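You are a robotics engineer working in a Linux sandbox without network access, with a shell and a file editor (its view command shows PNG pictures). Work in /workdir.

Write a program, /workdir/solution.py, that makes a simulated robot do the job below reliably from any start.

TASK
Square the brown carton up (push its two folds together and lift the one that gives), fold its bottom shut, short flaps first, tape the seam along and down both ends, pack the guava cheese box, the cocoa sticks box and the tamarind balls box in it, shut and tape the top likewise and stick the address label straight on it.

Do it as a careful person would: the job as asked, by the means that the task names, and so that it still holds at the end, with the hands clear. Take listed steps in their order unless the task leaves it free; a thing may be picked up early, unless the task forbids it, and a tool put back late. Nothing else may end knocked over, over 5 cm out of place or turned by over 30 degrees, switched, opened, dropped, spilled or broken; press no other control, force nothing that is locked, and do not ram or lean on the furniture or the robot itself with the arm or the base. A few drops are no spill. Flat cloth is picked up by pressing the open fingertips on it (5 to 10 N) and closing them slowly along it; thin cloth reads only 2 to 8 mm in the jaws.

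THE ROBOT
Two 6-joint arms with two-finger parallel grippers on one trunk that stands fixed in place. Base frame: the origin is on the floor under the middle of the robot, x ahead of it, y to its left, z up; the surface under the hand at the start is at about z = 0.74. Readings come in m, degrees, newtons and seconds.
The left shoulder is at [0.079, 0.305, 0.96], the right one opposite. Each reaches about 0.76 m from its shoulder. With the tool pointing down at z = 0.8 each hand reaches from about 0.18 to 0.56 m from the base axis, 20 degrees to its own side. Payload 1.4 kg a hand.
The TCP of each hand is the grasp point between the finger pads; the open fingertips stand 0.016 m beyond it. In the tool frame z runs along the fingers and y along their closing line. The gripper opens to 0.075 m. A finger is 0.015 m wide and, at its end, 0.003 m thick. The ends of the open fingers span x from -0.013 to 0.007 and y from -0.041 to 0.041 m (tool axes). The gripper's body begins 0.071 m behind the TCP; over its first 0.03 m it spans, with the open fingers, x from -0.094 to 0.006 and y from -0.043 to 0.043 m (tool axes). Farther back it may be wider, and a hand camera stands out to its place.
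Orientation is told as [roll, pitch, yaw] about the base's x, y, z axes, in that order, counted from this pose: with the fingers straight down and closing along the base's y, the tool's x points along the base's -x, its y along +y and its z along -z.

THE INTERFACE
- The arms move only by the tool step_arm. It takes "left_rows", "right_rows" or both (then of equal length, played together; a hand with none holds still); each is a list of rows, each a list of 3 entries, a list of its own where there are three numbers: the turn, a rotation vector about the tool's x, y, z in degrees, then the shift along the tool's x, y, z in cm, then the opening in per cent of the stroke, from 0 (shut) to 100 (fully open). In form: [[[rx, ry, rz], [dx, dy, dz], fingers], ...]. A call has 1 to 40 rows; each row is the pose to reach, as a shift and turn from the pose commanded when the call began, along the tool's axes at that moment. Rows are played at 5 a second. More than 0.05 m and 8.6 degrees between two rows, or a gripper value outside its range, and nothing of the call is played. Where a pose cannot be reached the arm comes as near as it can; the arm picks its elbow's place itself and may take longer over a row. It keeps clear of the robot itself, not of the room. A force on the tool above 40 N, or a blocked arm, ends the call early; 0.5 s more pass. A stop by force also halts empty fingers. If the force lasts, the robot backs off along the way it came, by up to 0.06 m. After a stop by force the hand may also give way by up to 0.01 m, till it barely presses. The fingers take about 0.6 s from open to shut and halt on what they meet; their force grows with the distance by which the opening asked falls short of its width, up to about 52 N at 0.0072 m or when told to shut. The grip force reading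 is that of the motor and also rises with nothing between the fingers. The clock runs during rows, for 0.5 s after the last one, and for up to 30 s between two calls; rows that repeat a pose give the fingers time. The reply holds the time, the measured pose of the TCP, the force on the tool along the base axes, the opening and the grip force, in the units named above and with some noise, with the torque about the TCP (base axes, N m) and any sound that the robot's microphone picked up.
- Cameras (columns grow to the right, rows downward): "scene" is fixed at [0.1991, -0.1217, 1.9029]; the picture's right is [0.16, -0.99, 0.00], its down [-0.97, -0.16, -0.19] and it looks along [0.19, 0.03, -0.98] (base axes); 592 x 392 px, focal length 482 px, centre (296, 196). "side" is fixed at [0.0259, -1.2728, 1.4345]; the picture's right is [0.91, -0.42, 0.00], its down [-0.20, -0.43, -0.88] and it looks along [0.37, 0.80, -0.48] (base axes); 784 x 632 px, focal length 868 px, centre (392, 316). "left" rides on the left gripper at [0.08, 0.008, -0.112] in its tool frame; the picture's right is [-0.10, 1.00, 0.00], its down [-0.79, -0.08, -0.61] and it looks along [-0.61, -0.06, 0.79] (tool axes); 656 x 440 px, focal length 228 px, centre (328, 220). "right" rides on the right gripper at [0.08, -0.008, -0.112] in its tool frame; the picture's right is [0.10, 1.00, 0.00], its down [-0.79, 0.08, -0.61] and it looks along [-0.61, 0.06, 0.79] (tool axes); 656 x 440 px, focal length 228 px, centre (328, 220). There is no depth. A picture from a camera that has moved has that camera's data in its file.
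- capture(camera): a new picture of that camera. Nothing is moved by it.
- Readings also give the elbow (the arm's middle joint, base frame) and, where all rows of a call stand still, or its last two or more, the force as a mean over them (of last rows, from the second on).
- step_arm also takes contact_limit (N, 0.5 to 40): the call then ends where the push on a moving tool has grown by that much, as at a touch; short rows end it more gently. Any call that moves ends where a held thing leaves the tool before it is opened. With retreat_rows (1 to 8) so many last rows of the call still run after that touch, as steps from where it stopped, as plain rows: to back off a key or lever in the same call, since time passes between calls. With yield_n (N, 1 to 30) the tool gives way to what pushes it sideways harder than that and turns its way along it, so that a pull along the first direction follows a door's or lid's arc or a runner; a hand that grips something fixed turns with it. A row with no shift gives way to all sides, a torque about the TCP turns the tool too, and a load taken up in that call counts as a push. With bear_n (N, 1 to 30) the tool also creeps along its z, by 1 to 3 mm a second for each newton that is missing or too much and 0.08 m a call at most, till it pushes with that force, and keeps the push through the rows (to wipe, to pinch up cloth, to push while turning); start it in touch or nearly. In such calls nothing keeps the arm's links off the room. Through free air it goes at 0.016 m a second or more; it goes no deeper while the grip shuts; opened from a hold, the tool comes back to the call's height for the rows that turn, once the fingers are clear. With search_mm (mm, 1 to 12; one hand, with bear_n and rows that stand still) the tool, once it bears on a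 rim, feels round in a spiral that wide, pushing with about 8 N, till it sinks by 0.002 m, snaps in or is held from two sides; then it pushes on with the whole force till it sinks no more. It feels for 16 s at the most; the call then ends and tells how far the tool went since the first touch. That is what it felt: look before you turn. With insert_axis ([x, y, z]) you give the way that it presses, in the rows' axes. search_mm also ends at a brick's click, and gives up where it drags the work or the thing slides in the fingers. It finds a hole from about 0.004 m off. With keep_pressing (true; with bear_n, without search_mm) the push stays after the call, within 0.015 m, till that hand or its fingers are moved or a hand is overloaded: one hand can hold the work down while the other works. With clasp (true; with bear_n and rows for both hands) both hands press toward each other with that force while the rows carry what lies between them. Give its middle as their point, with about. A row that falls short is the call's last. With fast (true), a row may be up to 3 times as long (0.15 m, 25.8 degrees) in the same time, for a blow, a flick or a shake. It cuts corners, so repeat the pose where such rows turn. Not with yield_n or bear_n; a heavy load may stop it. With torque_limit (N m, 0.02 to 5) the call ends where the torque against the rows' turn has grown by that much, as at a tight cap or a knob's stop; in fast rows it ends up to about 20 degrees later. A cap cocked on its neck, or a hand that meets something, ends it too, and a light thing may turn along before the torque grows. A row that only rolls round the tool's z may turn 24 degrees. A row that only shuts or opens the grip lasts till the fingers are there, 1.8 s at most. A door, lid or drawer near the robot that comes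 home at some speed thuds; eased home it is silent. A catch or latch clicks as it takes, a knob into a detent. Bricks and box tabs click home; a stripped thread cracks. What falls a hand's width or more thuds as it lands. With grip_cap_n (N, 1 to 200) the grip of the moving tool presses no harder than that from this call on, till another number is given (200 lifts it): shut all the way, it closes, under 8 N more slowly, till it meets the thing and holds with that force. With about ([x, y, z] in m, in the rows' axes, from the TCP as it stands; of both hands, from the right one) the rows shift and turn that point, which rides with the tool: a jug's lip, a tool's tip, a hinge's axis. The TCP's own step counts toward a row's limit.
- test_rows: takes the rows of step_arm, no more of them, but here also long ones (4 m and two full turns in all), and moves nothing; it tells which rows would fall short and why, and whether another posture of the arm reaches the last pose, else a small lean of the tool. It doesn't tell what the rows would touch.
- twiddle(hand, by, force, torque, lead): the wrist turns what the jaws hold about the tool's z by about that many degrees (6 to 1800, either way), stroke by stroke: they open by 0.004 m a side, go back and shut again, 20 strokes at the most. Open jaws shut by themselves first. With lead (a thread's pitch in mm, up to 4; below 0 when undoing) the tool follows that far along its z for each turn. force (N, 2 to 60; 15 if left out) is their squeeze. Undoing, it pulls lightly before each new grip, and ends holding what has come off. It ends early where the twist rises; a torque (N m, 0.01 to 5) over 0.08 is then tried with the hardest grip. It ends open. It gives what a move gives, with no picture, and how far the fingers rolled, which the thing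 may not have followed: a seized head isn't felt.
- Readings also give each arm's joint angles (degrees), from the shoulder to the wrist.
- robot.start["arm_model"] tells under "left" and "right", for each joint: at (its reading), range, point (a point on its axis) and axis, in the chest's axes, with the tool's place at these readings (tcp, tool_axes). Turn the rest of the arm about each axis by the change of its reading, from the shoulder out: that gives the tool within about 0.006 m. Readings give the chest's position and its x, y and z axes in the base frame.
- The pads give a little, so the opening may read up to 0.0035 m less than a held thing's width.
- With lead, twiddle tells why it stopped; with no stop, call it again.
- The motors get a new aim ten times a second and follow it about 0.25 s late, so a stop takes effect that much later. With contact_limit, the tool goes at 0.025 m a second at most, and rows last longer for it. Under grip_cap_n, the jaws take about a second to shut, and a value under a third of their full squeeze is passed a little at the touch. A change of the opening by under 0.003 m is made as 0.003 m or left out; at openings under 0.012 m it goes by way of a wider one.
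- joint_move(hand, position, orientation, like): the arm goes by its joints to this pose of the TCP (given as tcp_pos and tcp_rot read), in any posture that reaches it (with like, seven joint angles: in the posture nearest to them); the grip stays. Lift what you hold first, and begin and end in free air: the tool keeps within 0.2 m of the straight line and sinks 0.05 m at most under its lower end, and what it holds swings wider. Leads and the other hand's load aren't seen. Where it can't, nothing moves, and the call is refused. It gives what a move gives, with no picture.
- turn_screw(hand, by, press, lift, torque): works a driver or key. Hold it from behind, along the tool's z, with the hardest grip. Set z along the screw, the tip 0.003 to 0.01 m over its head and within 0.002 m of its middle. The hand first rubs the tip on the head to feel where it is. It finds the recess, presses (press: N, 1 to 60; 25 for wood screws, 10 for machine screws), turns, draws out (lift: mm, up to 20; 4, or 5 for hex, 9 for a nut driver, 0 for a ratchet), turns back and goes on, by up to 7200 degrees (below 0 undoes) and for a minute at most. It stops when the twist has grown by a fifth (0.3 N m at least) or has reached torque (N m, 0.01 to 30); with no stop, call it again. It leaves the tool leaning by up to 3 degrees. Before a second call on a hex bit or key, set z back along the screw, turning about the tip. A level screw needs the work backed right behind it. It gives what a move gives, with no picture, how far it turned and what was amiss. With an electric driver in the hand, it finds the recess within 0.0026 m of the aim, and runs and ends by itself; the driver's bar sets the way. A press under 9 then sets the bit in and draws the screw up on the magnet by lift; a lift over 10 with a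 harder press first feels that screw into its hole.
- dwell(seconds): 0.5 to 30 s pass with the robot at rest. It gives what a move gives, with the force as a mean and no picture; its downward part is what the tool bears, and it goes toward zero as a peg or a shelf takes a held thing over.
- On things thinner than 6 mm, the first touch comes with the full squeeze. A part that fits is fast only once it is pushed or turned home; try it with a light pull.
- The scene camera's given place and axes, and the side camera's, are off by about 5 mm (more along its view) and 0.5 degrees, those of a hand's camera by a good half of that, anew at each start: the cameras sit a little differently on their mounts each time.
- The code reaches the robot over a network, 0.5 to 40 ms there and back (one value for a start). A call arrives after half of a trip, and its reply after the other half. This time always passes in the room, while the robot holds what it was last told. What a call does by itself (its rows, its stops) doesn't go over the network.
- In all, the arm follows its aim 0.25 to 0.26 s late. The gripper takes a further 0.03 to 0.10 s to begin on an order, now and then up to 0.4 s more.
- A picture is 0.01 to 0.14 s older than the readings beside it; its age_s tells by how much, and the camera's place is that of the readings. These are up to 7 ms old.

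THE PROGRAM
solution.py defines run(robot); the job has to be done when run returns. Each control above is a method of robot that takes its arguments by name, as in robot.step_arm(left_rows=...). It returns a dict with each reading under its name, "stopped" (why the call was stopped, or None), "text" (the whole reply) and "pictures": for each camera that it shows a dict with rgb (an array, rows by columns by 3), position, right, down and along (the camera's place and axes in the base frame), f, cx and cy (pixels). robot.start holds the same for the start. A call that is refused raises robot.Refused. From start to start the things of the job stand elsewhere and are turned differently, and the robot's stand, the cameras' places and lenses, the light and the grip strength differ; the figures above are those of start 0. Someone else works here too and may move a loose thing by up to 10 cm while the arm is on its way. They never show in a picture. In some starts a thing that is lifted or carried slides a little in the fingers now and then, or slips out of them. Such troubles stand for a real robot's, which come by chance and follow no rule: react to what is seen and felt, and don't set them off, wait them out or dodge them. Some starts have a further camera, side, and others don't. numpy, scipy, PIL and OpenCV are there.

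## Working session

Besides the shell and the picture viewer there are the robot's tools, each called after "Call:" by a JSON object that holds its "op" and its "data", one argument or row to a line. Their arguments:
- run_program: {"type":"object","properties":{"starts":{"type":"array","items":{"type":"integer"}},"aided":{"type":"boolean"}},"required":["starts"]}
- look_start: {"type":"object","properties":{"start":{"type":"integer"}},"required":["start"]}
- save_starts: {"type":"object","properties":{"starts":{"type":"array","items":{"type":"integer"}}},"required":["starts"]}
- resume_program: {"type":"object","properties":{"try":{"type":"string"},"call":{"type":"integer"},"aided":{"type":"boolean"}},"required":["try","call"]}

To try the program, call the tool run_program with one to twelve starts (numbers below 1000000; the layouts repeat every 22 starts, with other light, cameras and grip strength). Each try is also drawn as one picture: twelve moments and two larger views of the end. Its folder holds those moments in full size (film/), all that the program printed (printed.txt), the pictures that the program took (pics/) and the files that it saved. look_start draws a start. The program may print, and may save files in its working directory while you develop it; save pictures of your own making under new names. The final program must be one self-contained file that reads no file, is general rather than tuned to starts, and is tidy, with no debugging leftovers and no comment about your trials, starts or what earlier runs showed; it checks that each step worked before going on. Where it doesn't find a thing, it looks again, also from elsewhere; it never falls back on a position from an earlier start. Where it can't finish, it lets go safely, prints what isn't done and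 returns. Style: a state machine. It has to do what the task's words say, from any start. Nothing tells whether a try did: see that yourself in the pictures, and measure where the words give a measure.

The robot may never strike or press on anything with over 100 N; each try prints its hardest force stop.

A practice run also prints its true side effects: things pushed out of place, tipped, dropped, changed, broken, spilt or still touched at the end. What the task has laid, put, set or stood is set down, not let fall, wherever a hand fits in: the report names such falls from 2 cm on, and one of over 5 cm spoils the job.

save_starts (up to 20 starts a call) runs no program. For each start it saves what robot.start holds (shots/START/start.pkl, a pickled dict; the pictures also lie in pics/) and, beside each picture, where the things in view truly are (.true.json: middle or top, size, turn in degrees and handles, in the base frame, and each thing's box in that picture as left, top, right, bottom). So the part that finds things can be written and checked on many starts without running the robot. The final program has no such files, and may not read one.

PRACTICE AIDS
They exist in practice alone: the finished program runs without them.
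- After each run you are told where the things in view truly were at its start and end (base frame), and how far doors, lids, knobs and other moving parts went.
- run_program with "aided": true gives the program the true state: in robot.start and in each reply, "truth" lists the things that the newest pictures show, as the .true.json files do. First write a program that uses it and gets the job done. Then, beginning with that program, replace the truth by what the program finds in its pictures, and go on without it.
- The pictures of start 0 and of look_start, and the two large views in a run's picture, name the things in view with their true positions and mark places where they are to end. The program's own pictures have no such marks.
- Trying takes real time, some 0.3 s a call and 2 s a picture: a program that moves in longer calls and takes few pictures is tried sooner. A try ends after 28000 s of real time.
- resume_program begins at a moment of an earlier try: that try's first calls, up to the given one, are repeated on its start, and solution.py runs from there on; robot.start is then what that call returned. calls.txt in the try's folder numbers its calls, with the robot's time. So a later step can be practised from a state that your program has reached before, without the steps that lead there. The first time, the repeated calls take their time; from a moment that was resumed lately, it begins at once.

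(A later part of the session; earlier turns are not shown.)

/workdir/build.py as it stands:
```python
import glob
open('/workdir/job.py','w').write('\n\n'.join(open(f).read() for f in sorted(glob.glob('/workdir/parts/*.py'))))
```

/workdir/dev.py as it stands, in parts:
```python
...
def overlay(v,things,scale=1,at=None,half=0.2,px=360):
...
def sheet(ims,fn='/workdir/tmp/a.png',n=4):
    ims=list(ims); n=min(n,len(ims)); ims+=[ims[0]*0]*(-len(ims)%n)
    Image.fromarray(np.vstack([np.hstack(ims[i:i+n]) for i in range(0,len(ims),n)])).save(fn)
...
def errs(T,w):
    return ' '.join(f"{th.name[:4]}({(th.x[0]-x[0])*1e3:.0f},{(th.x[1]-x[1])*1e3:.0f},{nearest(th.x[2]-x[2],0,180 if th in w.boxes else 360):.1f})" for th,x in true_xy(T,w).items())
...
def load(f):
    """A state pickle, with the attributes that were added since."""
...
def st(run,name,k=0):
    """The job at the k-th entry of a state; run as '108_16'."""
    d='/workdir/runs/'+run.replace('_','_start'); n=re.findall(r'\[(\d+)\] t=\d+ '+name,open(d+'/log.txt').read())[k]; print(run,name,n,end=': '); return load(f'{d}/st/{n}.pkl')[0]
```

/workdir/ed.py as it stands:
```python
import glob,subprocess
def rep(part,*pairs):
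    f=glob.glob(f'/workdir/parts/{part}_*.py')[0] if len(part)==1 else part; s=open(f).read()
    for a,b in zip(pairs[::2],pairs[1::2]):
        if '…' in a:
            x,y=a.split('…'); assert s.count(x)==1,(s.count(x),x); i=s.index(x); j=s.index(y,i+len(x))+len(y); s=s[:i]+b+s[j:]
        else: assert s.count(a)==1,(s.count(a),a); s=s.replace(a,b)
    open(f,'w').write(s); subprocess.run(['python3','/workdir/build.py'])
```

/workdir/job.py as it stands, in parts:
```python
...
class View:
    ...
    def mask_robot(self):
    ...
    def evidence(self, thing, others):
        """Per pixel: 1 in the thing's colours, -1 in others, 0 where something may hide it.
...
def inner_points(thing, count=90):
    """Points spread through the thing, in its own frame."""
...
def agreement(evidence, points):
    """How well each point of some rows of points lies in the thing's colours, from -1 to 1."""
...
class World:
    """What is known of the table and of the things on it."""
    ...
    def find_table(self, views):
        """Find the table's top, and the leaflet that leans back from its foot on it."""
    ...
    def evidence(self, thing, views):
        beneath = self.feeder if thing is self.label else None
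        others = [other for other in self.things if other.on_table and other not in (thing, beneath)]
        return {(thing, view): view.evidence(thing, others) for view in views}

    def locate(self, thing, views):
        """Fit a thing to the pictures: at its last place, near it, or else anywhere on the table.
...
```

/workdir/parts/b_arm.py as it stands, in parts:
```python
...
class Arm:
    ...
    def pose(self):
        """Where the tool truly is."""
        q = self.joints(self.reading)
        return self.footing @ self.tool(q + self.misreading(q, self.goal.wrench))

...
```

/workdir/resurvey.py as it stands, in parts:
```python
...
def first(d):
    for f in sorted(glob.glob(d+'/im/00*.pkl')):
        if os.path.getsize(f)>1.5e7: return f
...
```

```bash
cd /workdir; cat parts/b_arm.py; sed -n '/^class Thing/,/^class Box/p;/^class Gun/,/^class Label/p' parts/c_things.py
```

```text
# ------------------------------------------------------------------------------ the arms

FULL_OPENING = 0.075
FINGER = np.vstack([[(0, .002, .012, .004), (-.002, .003, 0, .007), (-.004, .005, -.016, .009),
                     (-.024, .005, -.018, .008)],
                    beads((-.006, .011, -.036), (-.04, .011, -.038), .012, 3),
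                    beads((-.005, .014, -.056), (-.084, .014, -.058), .012, 4)])
PALM = np.vstack([beads((-.008, y, -.08), (-.08, y, -.08), .014, 4) for y in (-.03, 0, .03)]
                 + [beads((-.044, 0, -.11), (-.044, 0, -.175), .033, 3), [(-.08, 0, -.1, .018)]])
CAMERA = np.array([0.08, 0.0, -0.112])
STALK = np.vstack([beads((0, 0, -.126), (.06, 0, -.123), .009, 5), [(.088, 0, -.122, .021)]])


class Arm:
    """One arm: its kinematics, its calibration and its last readings.

    Joints are yaw, shoulder, elbow, wrist pitch, wrist swing and roll. The calibration x holds
    the six joints' offsets, the shift and the tilt of the arm's foot, and the shift and the turn
    of the camera on its mount.
    """

    UPPER, FORE, WRIST, HAND, OFFSET, BEND = 0.264, 0.2522, 0.074, 0.1663, 0.0439, 13.76
    LOW = np.array([-148.0, -88, 24, -88, -88, -118])
    HIGH = np.array([148.0, 118, 175, 88, 88, 118])
    SERVO_GIVE = np.array([0.2, 0.2, 0.2, 4.2, 4.2, 4.2])
    GEAR_GIVE = np.array([0.04, 0.04, 0.04, 0.4, 0.4, 0.4])
    GEAR_PLAY = np.array([0, 0, 0, 0.12, 0.12, 0.12])
    LINK_WEIGHTS = np.array([13.7, 9.8, 4.4, 3.9, 5.9])

    def __init__(self, name):
        self.name = name
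        self.side = 1 if name == 'left' else -1
        self.base = np.array([0.06, 0.3 * self.side, 0.96])
        self.x = np.zeros(17)
        self.sigma = np.array([0.4, 0.4, 0.4, 0.8, 1.2, 3.0] + [0.003] * 3 + [0.3, 0.8]
                              + [0.003, 0.003, 0.006] + [0.3] * 3)
        self.trim = np.zeros(6)
        self.jaws = FULL_OPENING
        self.load = self.grip = None
        self.reading = self.angles = self.opening = None
        self.goal = self.sent = None
        self.in_step = False

    def read(self, reply):
        if f'{self.name}_tcp_pos' in reply:
            turn = Rotation.from_euler('xyz', reply[f'{self.name}_tcp_rot'], degrees=True)
            self.reading = Pose(reply[f'{self.name}_tcp_pos'], turn.as_matrix() @ TOOL_DOWN)
            self.angles = reply[f'{self.name}_joint angles']
            self.opening = reply[f'{self.name}_opening']

    @property
    def cargo(self):
        """The bulk of the thing held, as balls in the tool's frame."""
        return placed(self.grip.inverse(), self.load.balls) if self.load else np.zeros((0, 4))

    def shed_load(self):
        """Note that the thing held is on the table, as near as is known under the hand."""
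        self.load.put(self.pose @ self.grip.inverse())
        self.load.on_table, self.load = True, None

    def bearing(self, point):
        return heading(point - self.base)

    def upright(self, point):
        """The fingertips on a point of the table, and the tool as upright as the reach allows."""
        dip = np.interp(norm((point - self.base)[:2]), (0.16, 0.26, 0.43, 0.56), (112, 92, 92, 67))
        return tip_at(point, aim(self.bearing(point), dip))

    def joints(self, pose):
        wrist = pose @ (-self.OFFSET, 0, -self.HAND) - self.base
        yaw = heading(wrist)
        R = rz(-yaw) @ pose.R
        pitch = nearest(heading((R[2, 2], R[0, 2])), 120, 360)
        swing = math.degrees(math.asin(np.clip(R[1, 2], -1, 1)))
        roll = heading((ry(pitch) @ rx(-swing)).T @ R[:, 0])
        c, s = cos_sin(pitch)
        out, up = math.hypot(*wrist[:2]) - 0.02 - self.WRIST * s, wrist[2] - self.WRIST * c
        stretch = (out ** 2 + up ** 2 - self.UPPER ** 2 - self.FORE ** 2) / (2 * self.UPPER * self.FORE)
        bend = math.degrees(math.acos(np.clip(stretch, -1, 1)))
        c, s = cos_sin(bend)
        shoulder = heading((up, out)) - heading((self.UPPER + self.FORE * c, self.FORE * s))
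        elbow = bend + self.BEND
        return np.array([yaw, shoulder, elbow, pitch - shoulder - elbow, swing, roll])

    def slack(self, pose):
        """By how many degrees the pose stays within the joints' ranges; those of a straight elbow count less."""
        q = self.joints(pose) - self.x[:6]
        return min(((q - self.LOW) * (1, 1, 0.4, 1, 1, 1)).min(), (self.HIGH - q).min())

    def chain(self, q):
        """The places of shoulder, elbow and both wrist joints, the wrist's axes and the tool."""
        plane = rz(q[0])
        wrist_axes = plane @ ry(q[1] + q[2] + q[3])
        shoulder = self.base + 0.02 * plane[:, 0]
        elbow = shoulder + self.UPPER * plane @ ry(q[1])[:, 2]
        wrist = elbow + self.FORE * plane @ ry(q[1] + q[2] - self.BEND)[:, 2]
        knuckle = wrist + self.WRIST * wrist_axes[:, 2]
        R = wrist_axes @ rx(-q[4]) @ rz(q[5])
        tool = Pose(knuckle + R @ (self.OFFSET, 0, self.HAND), R)
        return shoulder, elbow, wrist, knuckle, wrist_axes, tool

    def tool(self, q):
        return self.chain(q)[-1]

    def torques(self, q, wrench):
        """The joint torques that bear the links, and those that bear the cargo and the wrench."""
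        shoulder, elbow, wrist, knuckle, wrist_axes, tool = self.chain(q)
        axes = np.array([UP] + [wrist_axes[:, 1]] * 3 + [-wrist_axes[:, 0], tool.R[:, 2]])
        pivots = np.array([self.base, shoulder, elbow, wrist, knuckle, knuckle])
        middles = np.array([(shoulder + elbow) / 2, (elbow + wrist) / 2, (wrist + knuckle) / 2,
                            knuckle + 0.02 * axes[5], knuckle + 0.08 * axes[5]])
        rise = np.cross(axes[:, None], middles - pivots[:, None])[..., 2]
        loads = np.cross(axes, tool.p - pivots) @ wrench[:3] + axes @ wrench[3:]
        if self.load:
            loads += self.load.weight * np.cross(axes, tool @ self.cargo[:, :3].mean(0) - pivots)[:, 2]
        return np.triu(rise, -1) @ self.LINK_WEIGHTS, loads

    def misreading(self, q, wrench):
        """True joint angles less read ones."""
        torque = sum(self.torques(q, wrench))
        return self.x[:6] - self.GEAR_GIVE * torque - self.GEAR_PLAY * np.tanh(torque / 0.05)

    @property
    def footing(self):
        """What takes a pose of the arm as drawn to that of the arm as mounted."""
        return Pose(self.base + self.x[6:9], rx(self.x[9]) @ ry(self.x[10])) @ Pose(-self.base)

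    def order(self, pose):
        """The pose to command so that the tool truly comes to this one and exerts its wrench."""
        q = self.joints(self.footing.inverse() @ pose)
        give = self.SERVO_GIVE * self.torques(q, pose.wrench)[1]
        return self.tool(q - self.misreading(q, pose.wrench) + give + self.trim)

    @property
    def pose(self):
        """Where the tool truly is."""
        q = self.joints(self.reading)
        return self.footing @ self.tool(q + self.misreading(q, self.goal.wrench))

    @property
    def lag(self):
        """By how much the fingertips fall short of their goal."""
        return self.goal @ TIP - self.pose @ TIP

    def balls(self, q, jaws=None):
        """The arm's bulk: upper arm (6 balls), forearm (6), wrist (4), hand, camera and cargo."""
        shoulder, elbow, wrist, knuckle, wrist_axes, tool = self.chain(q)
        finger = FINGER + (0, (self.jaws if jaws is None else jaws) / 2, 0, 0)
        hand = np.vstack([PALM, finger, finger * (1, -1, 1, 1), STALK, self.cargo])
        hump = elbow - 0.06 * rz(q[0]) @ ry(q[1] + q[2])[:, 0]
        motor = -wrist_axes[:, 0]
        return np.vstack([beads(shoulder, elbow, 0.045, 6),
                          beads(hump, (5 * wrist + hump) / 6, 0.053, 6),
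                          beads(wrist, (wrist + knuckle) / 2, 0.04, 2),
                          beads(knuckle + 0.045 * motor, knuckle + 0.072 * motor, 0.035, 2),
                          placed(tool, hand)])

    def bulk(self, pose, jaws=None):
        """The arm's balls at a pose: where they truly are, and where the robot's control takes them to be."""
        ordered = self.balls(self.joints(self.order(pose)), jaws) + (0, 0, 0, 0.004)
        ordered[6:12, 3] += 0.004
        return np.vstack([self.balls(self.joints(pose), jaws), ordered[:len(ordered) - len(self.cargo)]])
class Thing:
    """A thing on the table, made of cuboids. x begins with its place and yaw."""

    period, thinnest = 180, 0.01

    def __init__(self, name, colours, parts=None):
        self.name, self.colours, self.parts = name, colours, parts
        self.x = np.zeros(3)
        self.sigma = np.array([0.03, 0.03, 15.0])
        self.on_table = self.handled = False
        self.home = None

    @property
    def pose(self):
        return Pose((self.x[0], self.x[1], TABLE), rz(self.x[2]))

    def put(self, pose):
        self.x[:3] = *pose.p[:2], pose.yaw

    def shape(self):
        return self.parts

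    def blocks(self):
        return self.pose @ self.shape()

    def bulk(self):
        """The cuboids that the arms keep clear of."""
        return self.blocks()


class Box(Thing):
class Gun(Thing):
    """The tape gun on its side: the handle toward -x, the roller toward +x."""

    period = 360
    MIDDLE = 0.029
    HUB = np.array([0.038, 0.0075, 0])
    CORE = disc(HUB, 0.0355, 0.055, 0.056)
    ROLLER = np.array([0.1415, -0.0505, MIDDLE])
    RADIUS = 0.012
    GRIP = Pose((-0.04, -0.017, 0.024), aim(180, 90))
    SLIDING_GRIPS = [Pose((x, -0.017, 0.028), aim(0, dip)) for x, dip in ((-0.08, 90), (-0.07, 75), (-0.11, 90), (-0.1, 65))]
    weight, jaws = 3.5, 0.05
    BALLS = np.vstack([beads((-0.14, -0.017, MIDDLE), (-0.03, -0.017, MIDDLE), 0.019, 5),
                       beads((0.1, -0.03, MIDDLE), (0.135, -0.046, MIDDLE), 0.022, 2)])

    def __init__(self):
        handle = block((-0.153, -0.027, 0.013), (-0.02, -0.008, 0.045))
        self.balls = np.vstack([self.BALLS] + [(*(self.HUB + rz(60 * k) @ (0.03, 0, self.MIDDLE)), 0.025)
                                               for k in range(6)])
        super().__init__('tape gun', {'red': 1, 'orange': 1, 'pink': 0.8, 'card': 0.8},
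                         np.array([handle, *disc(self.HUB, 0.054, 0.004, 0.054)]))

    def bulk(self):
        head = block((0.08, -0.063, 0), (0.154, 0, 0.056))
        return self.pose @ np.array([head, self.parts[0], *self.parts[1::2]])


class Label(Thing):
```

```bash
cd /workdir; cp job.py tmp/job_144.py; cp -r parts tmp/parts_144; sed -n '/^def fit/,$p' parts/d_vision.py; python3 - <<'E'
from ed import rep
rep('b','0.4, 0.4, 0.4, 0.8, 1.2, 3.0]','0.4, 0.4, 0.4, 3.0, 3.0, 3.0]')
E
time OMP_NUM_THREADS=1 OPENBLAS_NUM_THREADS=1 python3 resurvey.py 144_73 139_74
```

```text
def fit(priors, evidence, reaches, extra_terms=()):
    """Fit outlines from coarse to fine; evidence holds an image for each (thing, view)."""
    for reach in reaches:
        terms = [(view.outline_term(thing, image, reach), (thing, view.owner))
                 for (thing, view), image in evidence.items()]
        improve(priors, [term for term in terms if term[0]] + list(extra_terms), reach / 2.5)


def inner_points(thing, count=90):
    """Points spread through the thing, in its own frame."""
    random, parts = np.random.default_rng(0), thing.shape()
    edges = parts[:, [4, 2, 1]] - parts[:, :1]
    volumes = norm(edges).prod(1)
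    chosen = random.choice(len(parts), count, p=volumes / volumes.sum())
    return parts[chosen, 0] + np.einsum('ni,nij->nj', random.random((count, 3)), edges[chosen])


def agreement(evidence, points):
    """How well each point of some rows of points lies in the thing's colours, from -1 to 1."""
    total, seen = 0, 0
    for (_, view), image in evidence.items():
        pixels, depths = view.project(points)
        values = look_up(image, pixels) * (depths > 0.03)
        total, seen = total + values, seen + np.abs(values)
    return total / np.maximum(seen, 1)


def outline_match(evidence, slack=3):
    """The share of the outline in view that has the thing's colours inside and others outside."""
    matches, seen = 0, 10
    for (thing, view), image in evidence.items():
        samples, outward = view.outline(thing)
        inside, outside = (look_up(image, samples() + step * outward) for step in (-slack, slack))
        matches += ((inside > 0.4) & (outside < -0.4)).sum()
        seen += (np.abs(inside * outside) > 0.16).sum()
    return matches / seen


def is_there(thing, evidence):
    """Whether the pictures speak for the thing's place, and less against it."""
    votes = agreement(evidence, thing.pose @ inner_points(thing)[None])
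    return (votes > 0.2).mean() > max(0.25, 1.2 * (votes < -0.2).mean())


def is_gone(thing, evidence):
    return (agreement(evidence, thing.pose @ inner_points(thing)[None]) < -0.2).mean() > 0.4


def search(thing, evidence, spots, yaws):
    """Put the thing at the spot and the yaw that agree best with the pictures."""
    points = inner_points(thing)
    scores = np.array([agreement(evidence, spots[:, None] + points @ rz(yaw).T).mean(1) for yaw in yaws])
    k, spot = np.unravel_index(scores.argmax(), scores.shape)
    thing.put(Pose(spots[spot], rz(yaws[k])))


def grid(centre, half_x, half_y, step):
    """Spots on the table round a centre."""
    x, y = np.mgrid[-half_x:half_x + 1e-6:step, -half_y:half_y + 1e-6:step].reshape(2, -1)
    return np.c_[x + centre[0], y + centre[1], np.full(len(x), TABLE)]


def fingertip_term(views):
    """Ties a hand's camera to the open fingers, whose tips stand still in all of its pictures."""
    view = views[0]
    shade = np.median([other.rgb[..., 1] for other in views], 0).astype(np.float32)
    patch = np.dstack(np.meshgrid(np.arange(-20, 20, 0.25), np.arange(-16, 32, 0.25)))
    tips = []
    for expected in view.project(FINGERTIPS, view.told)[0]:
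        values = look_up(shade, expected + patch)
        dark, light = np.percentile(values, 4), np.median(values[:80])
        if dark > 0.75 * light:
            raise Trouble(f'the {view.owner.name} camera does not show the fingers')
        finger = (expected + patch)[largest_patch(values < (dark + light) / 2)]
        top = finger[:, 1].min()
        tips.append((finger[finger[:, 1] < top + 2, 0].mean(), top))
    return lambda: np.tile((view.project(FINGERTIPS, view.mount)[0] - tips).ravel(), 10), (view.owner,)
139_74 m 0.60 0.83 off [-80. -39.] rot 10.6 sc 0.873 L[-5.   0.1  1.3] R[-1.9 -0.9  2. ] 30s the label feeder is not to be seen
144_73 m 0.10 0.84 off [-89. -16.] rot 13.6 sc 0.869 L[-1.  -0.9 -0.9] R[ 2.1 -2.4  4.1] 68s the label feeder is not to be seen
real	1m8.272s
user	1m38.932s
sys	0m2.173s
```

```bash
cd /workdir; cat dev.py; sed -n '1,/^def fit/p' parts/d_vision.py; head -30 runs/144_start73/log.txt | cut -c1-220; grep -n -i -m8 "trouble\|calib\|While" runs/144_start73/log.txt | cut -c1-200
```

```text
import sys,glob,pickle,os,time; sys.path.insert(0,'/workdir')
import job
from job import *
from PIL import Image
np.set_printoptions(suppress=True,linewidth=220,precision=3)
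def overlay(v,things,scale=1,at=None,half=0.2,px=360):
    im=v.rgb.copy(); off=np.zeros(2)
    if at is not None:
        c,d=v.project(np.array(at,float)); r=min(v.focal*half/max(d,0.05),300); scale=px/(2*r); off=c-r
        im=cv2.warpAffine(im,np.c_[np.eye(2)*scale,-off*scale],(px,px),flags=cv2.INTER_CUBIC)
    for t in things:
        B=t.blocks() if hasattr(t,'blocks') else t; m=np.zeros(im.shape[:2],np.uint8)
        for p,d in zip(*v.project(B)):
            if d.min()>0.02: cv2.fillConvexPoly(m,cv2.convexHull((((p-off)*scale)*16).astype(np.int32)),1,shift=4)
        cv2.drawContours(im,cv2.findContours(m,cv2.RETR_LIST,cv2.CHAIN_APPROX_NONE)[0],-1,(0,255,255),1)
    return im
def sheet(ims,fn='/workdir/tmp/a.png',n=4):
    ims=list(ims); n=min(n,len(ims)); ims+=[ims[0]*0]*(-len(ims)%n)
    Image.fromarray(np.vstack([np.hstack(ims[i:i+n]) for i in range(0,len(ims),n)])).save(fn)
def true_xy(T,w):
    out={}
    for th,k in[(w.gun,'red tape gun'),(w.label,'address label'),(w.carton,'brown carton')]+[(b,b.name) for b in w.boxes]:
        if k in T:
            t=T[k]; P=Pose(t['centre'],rz(t['yaw']))
            if th is w.carton: P=P@Pose((0.07,0,0))
            if th is w.label: P=P.turned(rz(90))
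            out[th]=np.r_[P.p[:2],P.yaw]
    return out
def errs(T,w):
    return ' '.join(f"{th.name[:4]}({(th.x[0]-x[0])*1e3:.0f},{(th.x[1]-x[1])*1e3:.0f},{nearest(th.x[2]-x[2],0,180 if th in w.boxes else 360):.1f})" for th,x in true_xy(T,w).items())
def compliance(a,P,at=TIP):
    return np.array([(a.order(P.pressing(f,at))@at-a.order(P.pressing(-f,at))@at)/2*1e3 for f in np.eye(3)]).T
def plan_map(j,S=420):
    w=j.world; im=np.full((int(S*0.85),int(S*1.3),3),255,np.uint8)
    uv=lambda p:np.c_[(0.5-p[:,1])*S,(0.85-p[:,0])*S].astype(np.int32)
    def d(B,c):
        for b in B: cv2.polylines(im,[cv2.convexHull(uv(np.asarray(b)))],True,c,1)
    t=w.top; d([(block(-t.half[0],t.half[0])+t.origin[0])@t.axes[0]],(0,160,0)); d([w.leaflet],(0,0,0)); d(j.zones or [],(200,200,255)); d([block((-0.2,-0.42,0.84),(0.15,0.42,0.89))],(120,120,120))
    for th,c in zip(w.things+[w.label],((150,90,30),(255,0,0),(60,60,60),(255,100,160),(255,140,0),(0,160,0),(0,0,255))):
        if th.on_table: d(th.bulk(),c)
    return im
def load(f):
    """A state pickle, with the attributes that were added since."""
    j,*rest=pickle.load(open(f,'rb'))
    class R: start=pickle.load(open('/workdir/shots/0/start.pkl','rb'))
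    n=Job(R)
    for a,b in zip(*[[k,k.rig,k.world,k.label,*k.rig.arms,*k.world.things] for k in(j,n)]):
        for key,v in vars(b).items(): vars(a).setdefault(key,v)
    if j.gun.home is None: j.gun.home=j.gun.pose
    if isinstance(j.gun.home,Pose): j.gun.home=np.r_[j.gun.home.p[:2],j.gun.home.yaw]
    return j,*rest
def classes(v):
    v=copy.copy(v); v.rgb=(np.array([(120,170,110),(170,120,60),(255,140,0),(255,130,170),(220,0,0),(0,110,0),(90,90,90),(0,0,255),(255,255,255)])[v.colour]*(1-0.6*v.robot[...,None])).astype(np.uint8); return v
def show(items,half=0.12,px=250,n=6):
    """items: 'run_start:call'; pictures and colour classes with the thing as it is fitted now"""
    ims=[]
    for it in items:
        r,c=it.split(':'); w,t,views,T=pickle.load(open(f'/workdir/runs/{r.replace("_","_start")}/im/{int(c):04d}.pkl','rb')); ok=w.locate(t,views)
        print(it,t.name,ok,t.x[:3],[round(outline_match(w.evidence(t,[v])),2) for v in views])
        ims+=[overlay(u,[t],at=t.blocks().mean((0,1)),half=half,px=px) for v in views for u in(v,classes(v))]
    sheet(ims,n=n)
def st(run,name,k=0):
    """The job at the k-th entry of a state; run as '108_16'."""
    d='/workdir/runs/'+run.replace('_','_start'); n=re.findall(r'\[(\d+)\] t=\d+ '+name,open(d+'/log.txt').read())[k]; print(run,name,n,end=': '); return load(f'{d}/st/{n}.pkl')[0]
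# ------------------------------------------------------------------------------ vision

# Tints as log(red / green) and log(blue / green), counted from the table's own.
TINTS = {'table': [(0, 0), (-0.02, -0.1)],
         'card': [(0.36, -0.12), (0.31, -0.04), (0.42, -0.28)],
         'orange': [(0.55, -0.55), (0.62, -1.0), (0.7, -1.6)],
         'pink': [(0.45, 0.25), (0.68, 0.29), (0.95, 0.36)],
         'red': [(0.95, 0.12), (1.4, 0.05)],
         'green': [(-0.17, -0.06), (-0.3, -0.22), (-0.55, -0.4)],
         'grey': [(0.12, 0.24), (0.19, 0.17)],
         'blue': [(-0.15, 0.5)]}
COLOURS = list(TINTS) + ['white']
FINGERTIPS = np.array([(0.005, -0.0394, 0.016), (0.005, 0.0394, 0.016)])


class Mount:
    """The calibration of a fixed camera: its shift and its turn."""

    def __init__(self):
        self.x = np.zeros(6)
        self.sigma = np.array([0.005, 0.005, 0.01, 0.5, 0.5, 0.5])


class View:
    """One picture, sorted into colours, with the camera's pose and the arms' bulk at that time."""

    def __init__(self, picture, owner, arms, table_tints):
        self.rgb, self.owner = np.asarray(picture['rgb']), owner
        self.size = self.rgb.shape[:2]
        self.focal, self.centre = picture['f'], np.array([picture['cx'], picture['cy']]) - 0.5
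        axes = np.column_stack([picture['right'], picture['down'], picture['along']])
        self.told = Pose(picture['position'], Rotation.from_matrix(axes).as_matrix())
        self.postures = {arm: (arm.joints(arm.footing.inverse() @ arm.pose) - arm.x[:6], arm.opening)
                         for arm in arms}
        if owner in arms:
            self.told = owner.reading.inverse() @ self.told
        self.colour = self.sort_colours(table_tints.setdefault(owner, []))
        self.robot = None
        self.mask_robot()

    @property
    def mount(self):
        return self.told @ Pose(self.owner.x[-6:-3], rotation(self.owner.x[-3:]))

    @property
    def pose(self):
        if self.owner not in self.postures:
            return self.mount
        arm = self.owner
        return arm.footing @ arm.tool(self.postures[arm][0] + arm.x[:6]) @ self.mount

    def project(self, points, pose=None):
        """The pixels of points, and their depths."""
        local = (pose or self.pose).inverse() @ points
        depth = local[..., 2]
        return self.centre + self.focal * local[..., :2] / np.maximum(depth, 0.01)[..., None], depth

    def on_table(self, pixels):
        """Where the rays of pixels meet the table's plane."""
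        pose = self.pose
        rays = np.c_[(pixels - self.centre) / self.focal, np.ones(len(pixels))] @ pose.R.T
        return pose.p + rays * (TABLE - pose.p[2]) / np.minimum(rays[:, 2:], -1e-3)

    def sort_colours(self, known_tints):
        logs = np.log(cv2.GaussianBlur(self.rgb.astype(np.float32), (0, 0), 0.7) + 4)
        tint = logs[..., [0, 2, 1]] - logs[..., 1:2] * (1, 1, 0)
        rows, columns = np.mgrid[:self.size[0]:4, :self.size[1]:4].reshape(2, -1)
        sample, spots = tint[rows, columns], self.on_table(np.c_[columns, rows])
        green = ((np.abs(spots[:, :2] - (0.45, -0.2)) < (0.14, 0.45)).all(1)
                 & (sample[:, 0] < 0.01) & (sample[:, :2].sum(1) < -0.18))
        if green.sum() > 150:
            known_tints.append(np.median(sample[green], 0))
        if not known_tints:
            return np.full(self.size, COLOURS.index('blue'))
        tint -= np.median(known_tints, 0)
        kinds = [(k, shade) for k, shades in enumerate(TINTS.values()) for shade in shades]
        distances = [(tint[..., 0] - u) ** 2 + 0.6 * (tint[..., 1] - v) ** 2 for _, (u, v) in kinds]
        colour = np.array([k for k, _ in kinds])[np.argmin(distances, 0)]
        colour[(colour == COLOURS.index('grey')) & (tint[..., 2] > 0.05)] = COLOURS.index('white')
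        colour[(colour == COLOURS.index('table')) & (tint[..., 2] < -1.15)] = COLOURS.index('grey')
        colour[(colour == COLOURS.index('table')) & within_print(logs[..., 0])] = COLOURS.index('green')
        return colour.astype(np.uint8)

    def shows(self, colour):
        return (self.colour == COLOURS.index(colour)).astype(np.uint8)

    def mask_robot(self):
        self.robot = np.zeros(self.size, np.uint8)
        for arm, (q, opening) in self.postures.items():
            balls = arm.balls(q + arm.x[:6], opening)
            for pixel, depth, radius in zip(*self.project(balls[:, :3]), balls[:, 3]):
                if depth > radius + 0.03:
                    slant = math.hypot(self.focal, norm(pixel - self.centre))
                    cv2.circle(self.robot, pixel.round().astype(int).tolist(),
                               int(slant * (radius + 0.004) / depth) + 2, 1, -1)

    def draw(self, blocks):
        """The blocks' silhouette, and the edges of their outlines as pairs of corner numbers."""
        mask, edges = np.zeros(self.size, np.uint8), []
        for k, (pixels, depths) in enumerate(zip(*self.project(blocks))):
            if depths.min() > 0.02:
                hull = cv2.convexHull(pixels.astype(np.float32), returnPoints=False).ravel()
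                cv2.fillConvexPoly(mask, (pixels[hull] * 16).round().astype(np.int32), 1, shift=4)
                edges += zip(8 * k + hull, 8 * k + np.roll(hull, -1))
        return mask, np.array(edges, int).reshape(-1, 2)

    def evidence(self, thing, others):
        """Per pixel: 1 in the thing's colours, -1 in others, 0 where something may hide it.

        Thin print on it is passed over, and white amid its colours counts half, as a gleam.
        """
        weights = np.array([thing.colours.get(name, -1) for name in COLOURS], np.float32)
        shown = cv2.morphologyEx(weights[self.colour], cv2.MORPH_CLOSE, np.ones((5, 5)))
        shown += np.float32((shown == 0) & (cv2.blur(np.float32(shown == 1), (61, 61)) > 0.05)) / 2
        hidden = self.robot.copy()
        for other in others:
            hidden |= cv2.dilate(self.draw(other.bulk())[0], np.ones((3, 3)))
        return shown * (1 - hidden)

    def outline(self, thing):
        """Pixels round a thing's silhouette, as a function that follows the thing, and their normals."""
        mask, edges = self.draw(thing.blocks())
        corners = self.project(thing.blocks().reshape(-1, 3))[0]
        counts = np.minimum(norm(corners[edges[:, 1]] - corners[edges[:, 0]]) / 3, 25).astype(int)
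        first, last = np.repeat(edges, counts, 0).T
        share = np.concatenate([[]] + [(np.arange(n) + 0.5) / n for n in counts])[:, None]
        outward = unit(corners[last] - corners[first])[:, ::-1] * (1, -1)

        def samples():
            points = thing.blocks().reshape(-1, 3)
            return self.project(points[first] * (1 - share) + points[last] * share)[0]

        outer = look_up(mask, samples() + 2 * outward) == 0
        return lambda: samples()[outer], outward[outer]

    def outline_term(self, thing, evidence, reach):
        """Match the thing's outline to colour steps within reach; gives the misfit's function."""
        samples, outward = self.outline(thing)
        pixels = samples()
        steps = np.arange(-reach - 3, reach + 3) + 0.5
        profile = look_up(evidence, pixels[:, None] + steps[:, None] * outward[:, None])
        windows = np.lib.stride_tricks.sliding_window_view(profile, 6, axis=1)
        contrast = windows @ np.repeat([1 / 6, -1 / 6], 3)
        offsets = np.arange(-reach, reach + 1)
        best = (contrast - 0.15 * np.abs(offsets) / reach).argmax(1)
        each = np.arange(len(best))
        found = pixels + outward * (offsets[best] + windows[each, best].sum(1) / 2)[:, None]
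        good = contrast[each, best] > 0.65
        if good.sum() < 4:
            return None
        return lambda: ((samples() - found) * outward).sum(1)[good]


def within_print(brightness):
    """What thin bright lines enclose. Only its printed frame tells the green box's gleam from the table."""
    lines = cv2.morphologyEx(brightness, cv2.MORPH_TOPHAT, np.ones((7, 7))) > 0.08
    return ndimage.binary_opening(ndimage.binary_fill_holes(lines), iterations=6)


def look_up(image, pixels):
    """Interpolate an image at a row or at rows of pixels; 0 outside of it."""
    if not pixels.size:
        return np.zeros(pixels.shape[:-1])
    rows = pixels.astype(np.float32).reshape(-1, *pixels.shape[-2:])
    return cv2.remap(image, rows, None, cv2.INTER_LINEAR).reshape(pixels.shape[:-1])


def improve(priors, terms, tolerance):
    """One robust Gauss-Newton step on the x of all that priors names.

    Each term is a function that gives misfits in pixels, with what it depends on.
    """
    slots = [(item, k) for item in priors for k in np.flatnonzero(item.sigma)]
    normal = np.eye(len(slots))
    slope = np.array([(item.x[k] - priors[item][k]) / item.sigma[k] for item, k in slots])
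    for function, depends in terms:
        misfit = function()
        jacobian = np.zeros((len(misfit), len(slots)))
        for column, (item, k) in enumerate(slots):
            if item in depends:
                item.x[k] += 1e-3 * item.sigma[k]
                jacobian[:, column] = (function() - misfit) / 1e-3
                item.x[k] -= 1e-3 * item.sigma[k]
        weighted = jacobian.T / (tolerance + misfit ** 2 / tolerance) ** 2
        normal += weighted @ jacobian
        slope += weighted @ misfit
    for (item, k), step in zip(slots, np.linalg.solve(normal, slope)):
        item.x[k] -= step * item.sigma[k]


def fit(priors, evidence, reaches, extra_terms=()):
[0] t=0 survey the table
  [47] label LOST 0.23 [0.528 0.104] -70.3 | 
  [47] guava LOST 0.22 [0.324 0.145] 42.1 | [ 0.328  0.146 42.   ]
  [47] tamar LOST 0.21 [0.307 0.012] -97.9 | [ 0.31   0.013 91.   ]
   TROUBLE: the label feeder is not to be seen ['survey:1770']
  [51] peek trouble mid None yaw -71.0 wall nan botLFRB nan nan -0 0 top nan nan nan nan l err [ 2. -2.  3.] r err [-4. -2. -9.]
While trying to survey the table: the label feeder is not to be seen.
[51] t=79 survey the table
  [94] guava LOST 0.38 [0.33  0.142] 41.1 | [ 0.328  0.146 42.   ]
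   TROUBLE: the guava cheese box is not to be seen ['survey:1770']
  [98] peek trouble mid None yaw -71.0 wall nan botLFRB nan nan -0 nan top nan nan nan nan l err [-6. -6. 19.] r err [ 2. -6.  1.]
While trying to survey the table: the guava cheese box is not to be seen.
[98] t=181 survey the table
    tape(-9,-7,-0.3) addr(6,-8,-1.5) brow(-2,-7,-1.4) guav(7,-5,-1.9) coco(3,-5,-2.4) tama(5,-4,-0.6)
[141] t=284 lay out the work
[141] t=284 make room
  [147] tamar  0.89 [0.316 0.009] -89.9 | [ 0.31   0.013 91.   ]
  [163] tamar  0.86 [0.29  0.221] 30.4 | [   0.28     0.224 -148.   ]
  [167] cocoa  0.92 [ 0.373 -0.08 ] -3.9 | [ 0.367 -0.074 -3.   ]
  [183] cocoa  0.92 [0.43 0.22] -60.8 | [  0.419   0.227 -60.   ]
[183] t=352 slide the flat carton into reach
  [188] brown  0.94 [ 0.378 -0.327] -72.4 | mid [ 0.381 -0.32   0.746] yaw -71.0 wall 2.0 botLFRB 0 0 nan 0 top 0 0 -0 0
  [195] brown  0.96 [ 0.372 -0.281] -72.2 | mid [ 0.372 -0.275  0.746] yaw -71.0 wall 2.0 botLFRB 0 0 nan 0 top 0 0 -0 0
  [199] brown  0.98 [ 0.371 -0.282] -72.2 | mid [ 0.372 -0.275  0.746] yaw -71.0 wall 2.0 botLFRB 0 0 -0 0 top nan nan -0 0
  [205] brown  0.97 [ 0.379 -0.247] -95.1 | mid [ 0.379 -0.24   0.746] yaw -94.0 wall 2.0 botLFRB 0 0 -0 0 top nan nan -0 0
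  [211] brown  0.97 [ 0.379 -0.247] -95.1 | mid [ 0.379 -0.241  0.746] yaw -94.0 wall 2.0 botLFRB 0 0 -0 0 top 0 0 nan 0
  [217] brown  0.94 [ 0.396 -0.25 ] -103.6 | mid [ 0.394 -0.242  0.746] yaw -103.0 wall 2.0 botLFRB 0 -0 -0 0 top 0 0 nan nan
  [222] brown  0.92 [ 0.394 -0.249] -103.9 | mid [ 0.394 -0.243  0.746] yaw -103.0 wall 2.0 botLFRB 0 -0 nan 0 top 0 0 -0 0
  [229] brown  0.95 [ 0.376 -0.273] -104.1 | mid [ 0.376 -0.266  0.746] yaw -103.0 wall 2.0 botLFRB 0 0 -0 0 top 0 0 nan 0
[229] t=416 square the carton up
5:   TROUBLE: the label feeder is not to be seen ['survey:1770']
6:  [51] peek trouble mid None yaw -71.0 wall nan botLFRB nan nan -0 0 top nan nan nan nan l err [ 2. -2.  3.] r err [-4. -2. -9.]
7:While trying to survey the table: the label feeder is not to be seen.
10:   TROUBLE: the guava cheese box is not to be seen ['survey:1770']
11:  [98] peek trouble mid None yaw -71.0 wall nan botLFRB nan nan -0 nan top nan nan nan nan l err [-6. -6. 19.] r err [ 2. -6.  1.]
12:While trying to survey the table: the guava cheese box is not to be seen.
81:   TROUBLE: the left hand has lost what it held ['pack:2343', 'set_aside:2322', 'carry_box:1454', 'put_down:1425', 'close_in:1338', 'stepwise:71', 'move_together:1073', 'play:1053']
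82:  [582] peek trouble mid [ 0.423 -0.106  0.792] yaw 92.0 wall nan botLFRB 90 90 90 90 top nan -1 0 1 l err [-0. -0.  0.] r err [-0.  0.  0.]
```

```bash
cd /workdir; cat > _t.py <<'E'
from dev import *
from resurvey import first
d='runs/'+sys.argv[1].replace('_','_start')
w,t,views,T=pickle.load(open(first(d),'rb'))
arms=list(views[0].postures)
for a in arms: a.x[:]=0
views[0].owner.x[:]=0
for v in views: v.mask_robot()
w=World(); w.find_table(views[:1])
for th in w.things: print(th.name,w.locate(th,views[:1]),th.x[:3])
print(errs(T,w))
things=[t for t in w.things if t.on_table]
sheet([cv2.resize(overlay(v,things),(400,268)) for v in views[:12]],n=4)
for a in arms:
    ev=[(t,w.evidence(t,[v for v in views if v.owner is a])) for t in things]
    t0=time.time(); res=[]
    for o in itertools.product(range(-6,7,3),repeat=3):
        a.x[3:6]=o
        res.append((sum(agreement(e,t.pose@inner_points(t)[None]).mean() for t,e in ev),o))
    print(a.name,[(round(float(s),2),o) for s,o in sorted(res)[::-1][:5]],time.time()-t0)
E
python3 _t.py 144_73; cp tmp/a.png tmp/b.png; python3 _t.py 139_74; python3 - <<'E'
from dev import *
for r in ('144_73','139_74'):
    j=st(r,'lay out the work'); print(j.left.x[:6],j.right.x[:6])
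E
```

```text
brown carton True [  0.385  -0.32  -70.381]
tape gun True [ 0.469 -0.606 30.312]
label feeder True [  0.54    0.1   -67.334]
guava cheese box True [ 0.332  0.144 41.711]
cocoa sticks box True [ 0.371 -0.074 -3.713]
tamarind balls box True [  0.315   0.011 -89.995]
tape(3,3,0.3) addr(-493,-88,-22.0) brow(4,0,0.6) guav(4,-2,-0.3) coco(4,0,-0.7) tama(5,-2,-1.0)
left [(4.09, (-3, 0, -3)), (4.05, (-6, 0, -3)), (3.99, (-6, -3, 0)), (3.93, (-6, -3, 3)), (3.87, (-3, -3, 0))] 0.4944429397583008
right [(4.24, (3, -3, 6)), (4.15, (0, 0, 3)), (3.6, (0, -3, 6)), (3.57, (3, -3, 3)), (3.53, (0, 0, 0))] 0.49212002754211426
brown carton True [ 0.532 -0.128  7.37 ]
tape gun True [ 0.524 -0.432  9.179]
label feeder True [ 0.567  0.2   -3.492]
guava cheese box True [ 0.411  0.218 13.389]
cocoa sticks box True [  0.416   0.341 -32.13 ]
tamarind balls box True [ 0.456  0.116 89.529]
tape(-6,-7,0.2) addr(-533,-213,4.0) brow(-6,-8,0.4) guav(-4,-10,0.4) coco(-4,-11,-0.1) tama(-4,-9,0.5)
left [(4.76, (-3, 0, -3)), (4.75, (-3, -3, 0)), (4.69, (-3, -3, 3)), (4.55, (-3, 0, 0)), (4.42, (-6, -3, 3))] 0.5276052951812744
right [(4.76, (-3, 0, 0)), (3.74, (0, 0, 0)), (3.72, (-3, 0, -3)), (3.67, (-3, 0, 3)), (3.61, (0, 0, 3))] 0.5192728042602539
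144_73 lay out the work 141: [-0.74  -0.497  0.295 -5.569 -1.823  0.786] [-0.438  0.31   0.28   1.915 -2.442  4.261]
139_74 lay out the work 94: [-0.433 -0.575  0.359 -4.521  0.122  1.54 ] [-0.097  0.493  0.228 -1.341 -0.958  2.192]
```

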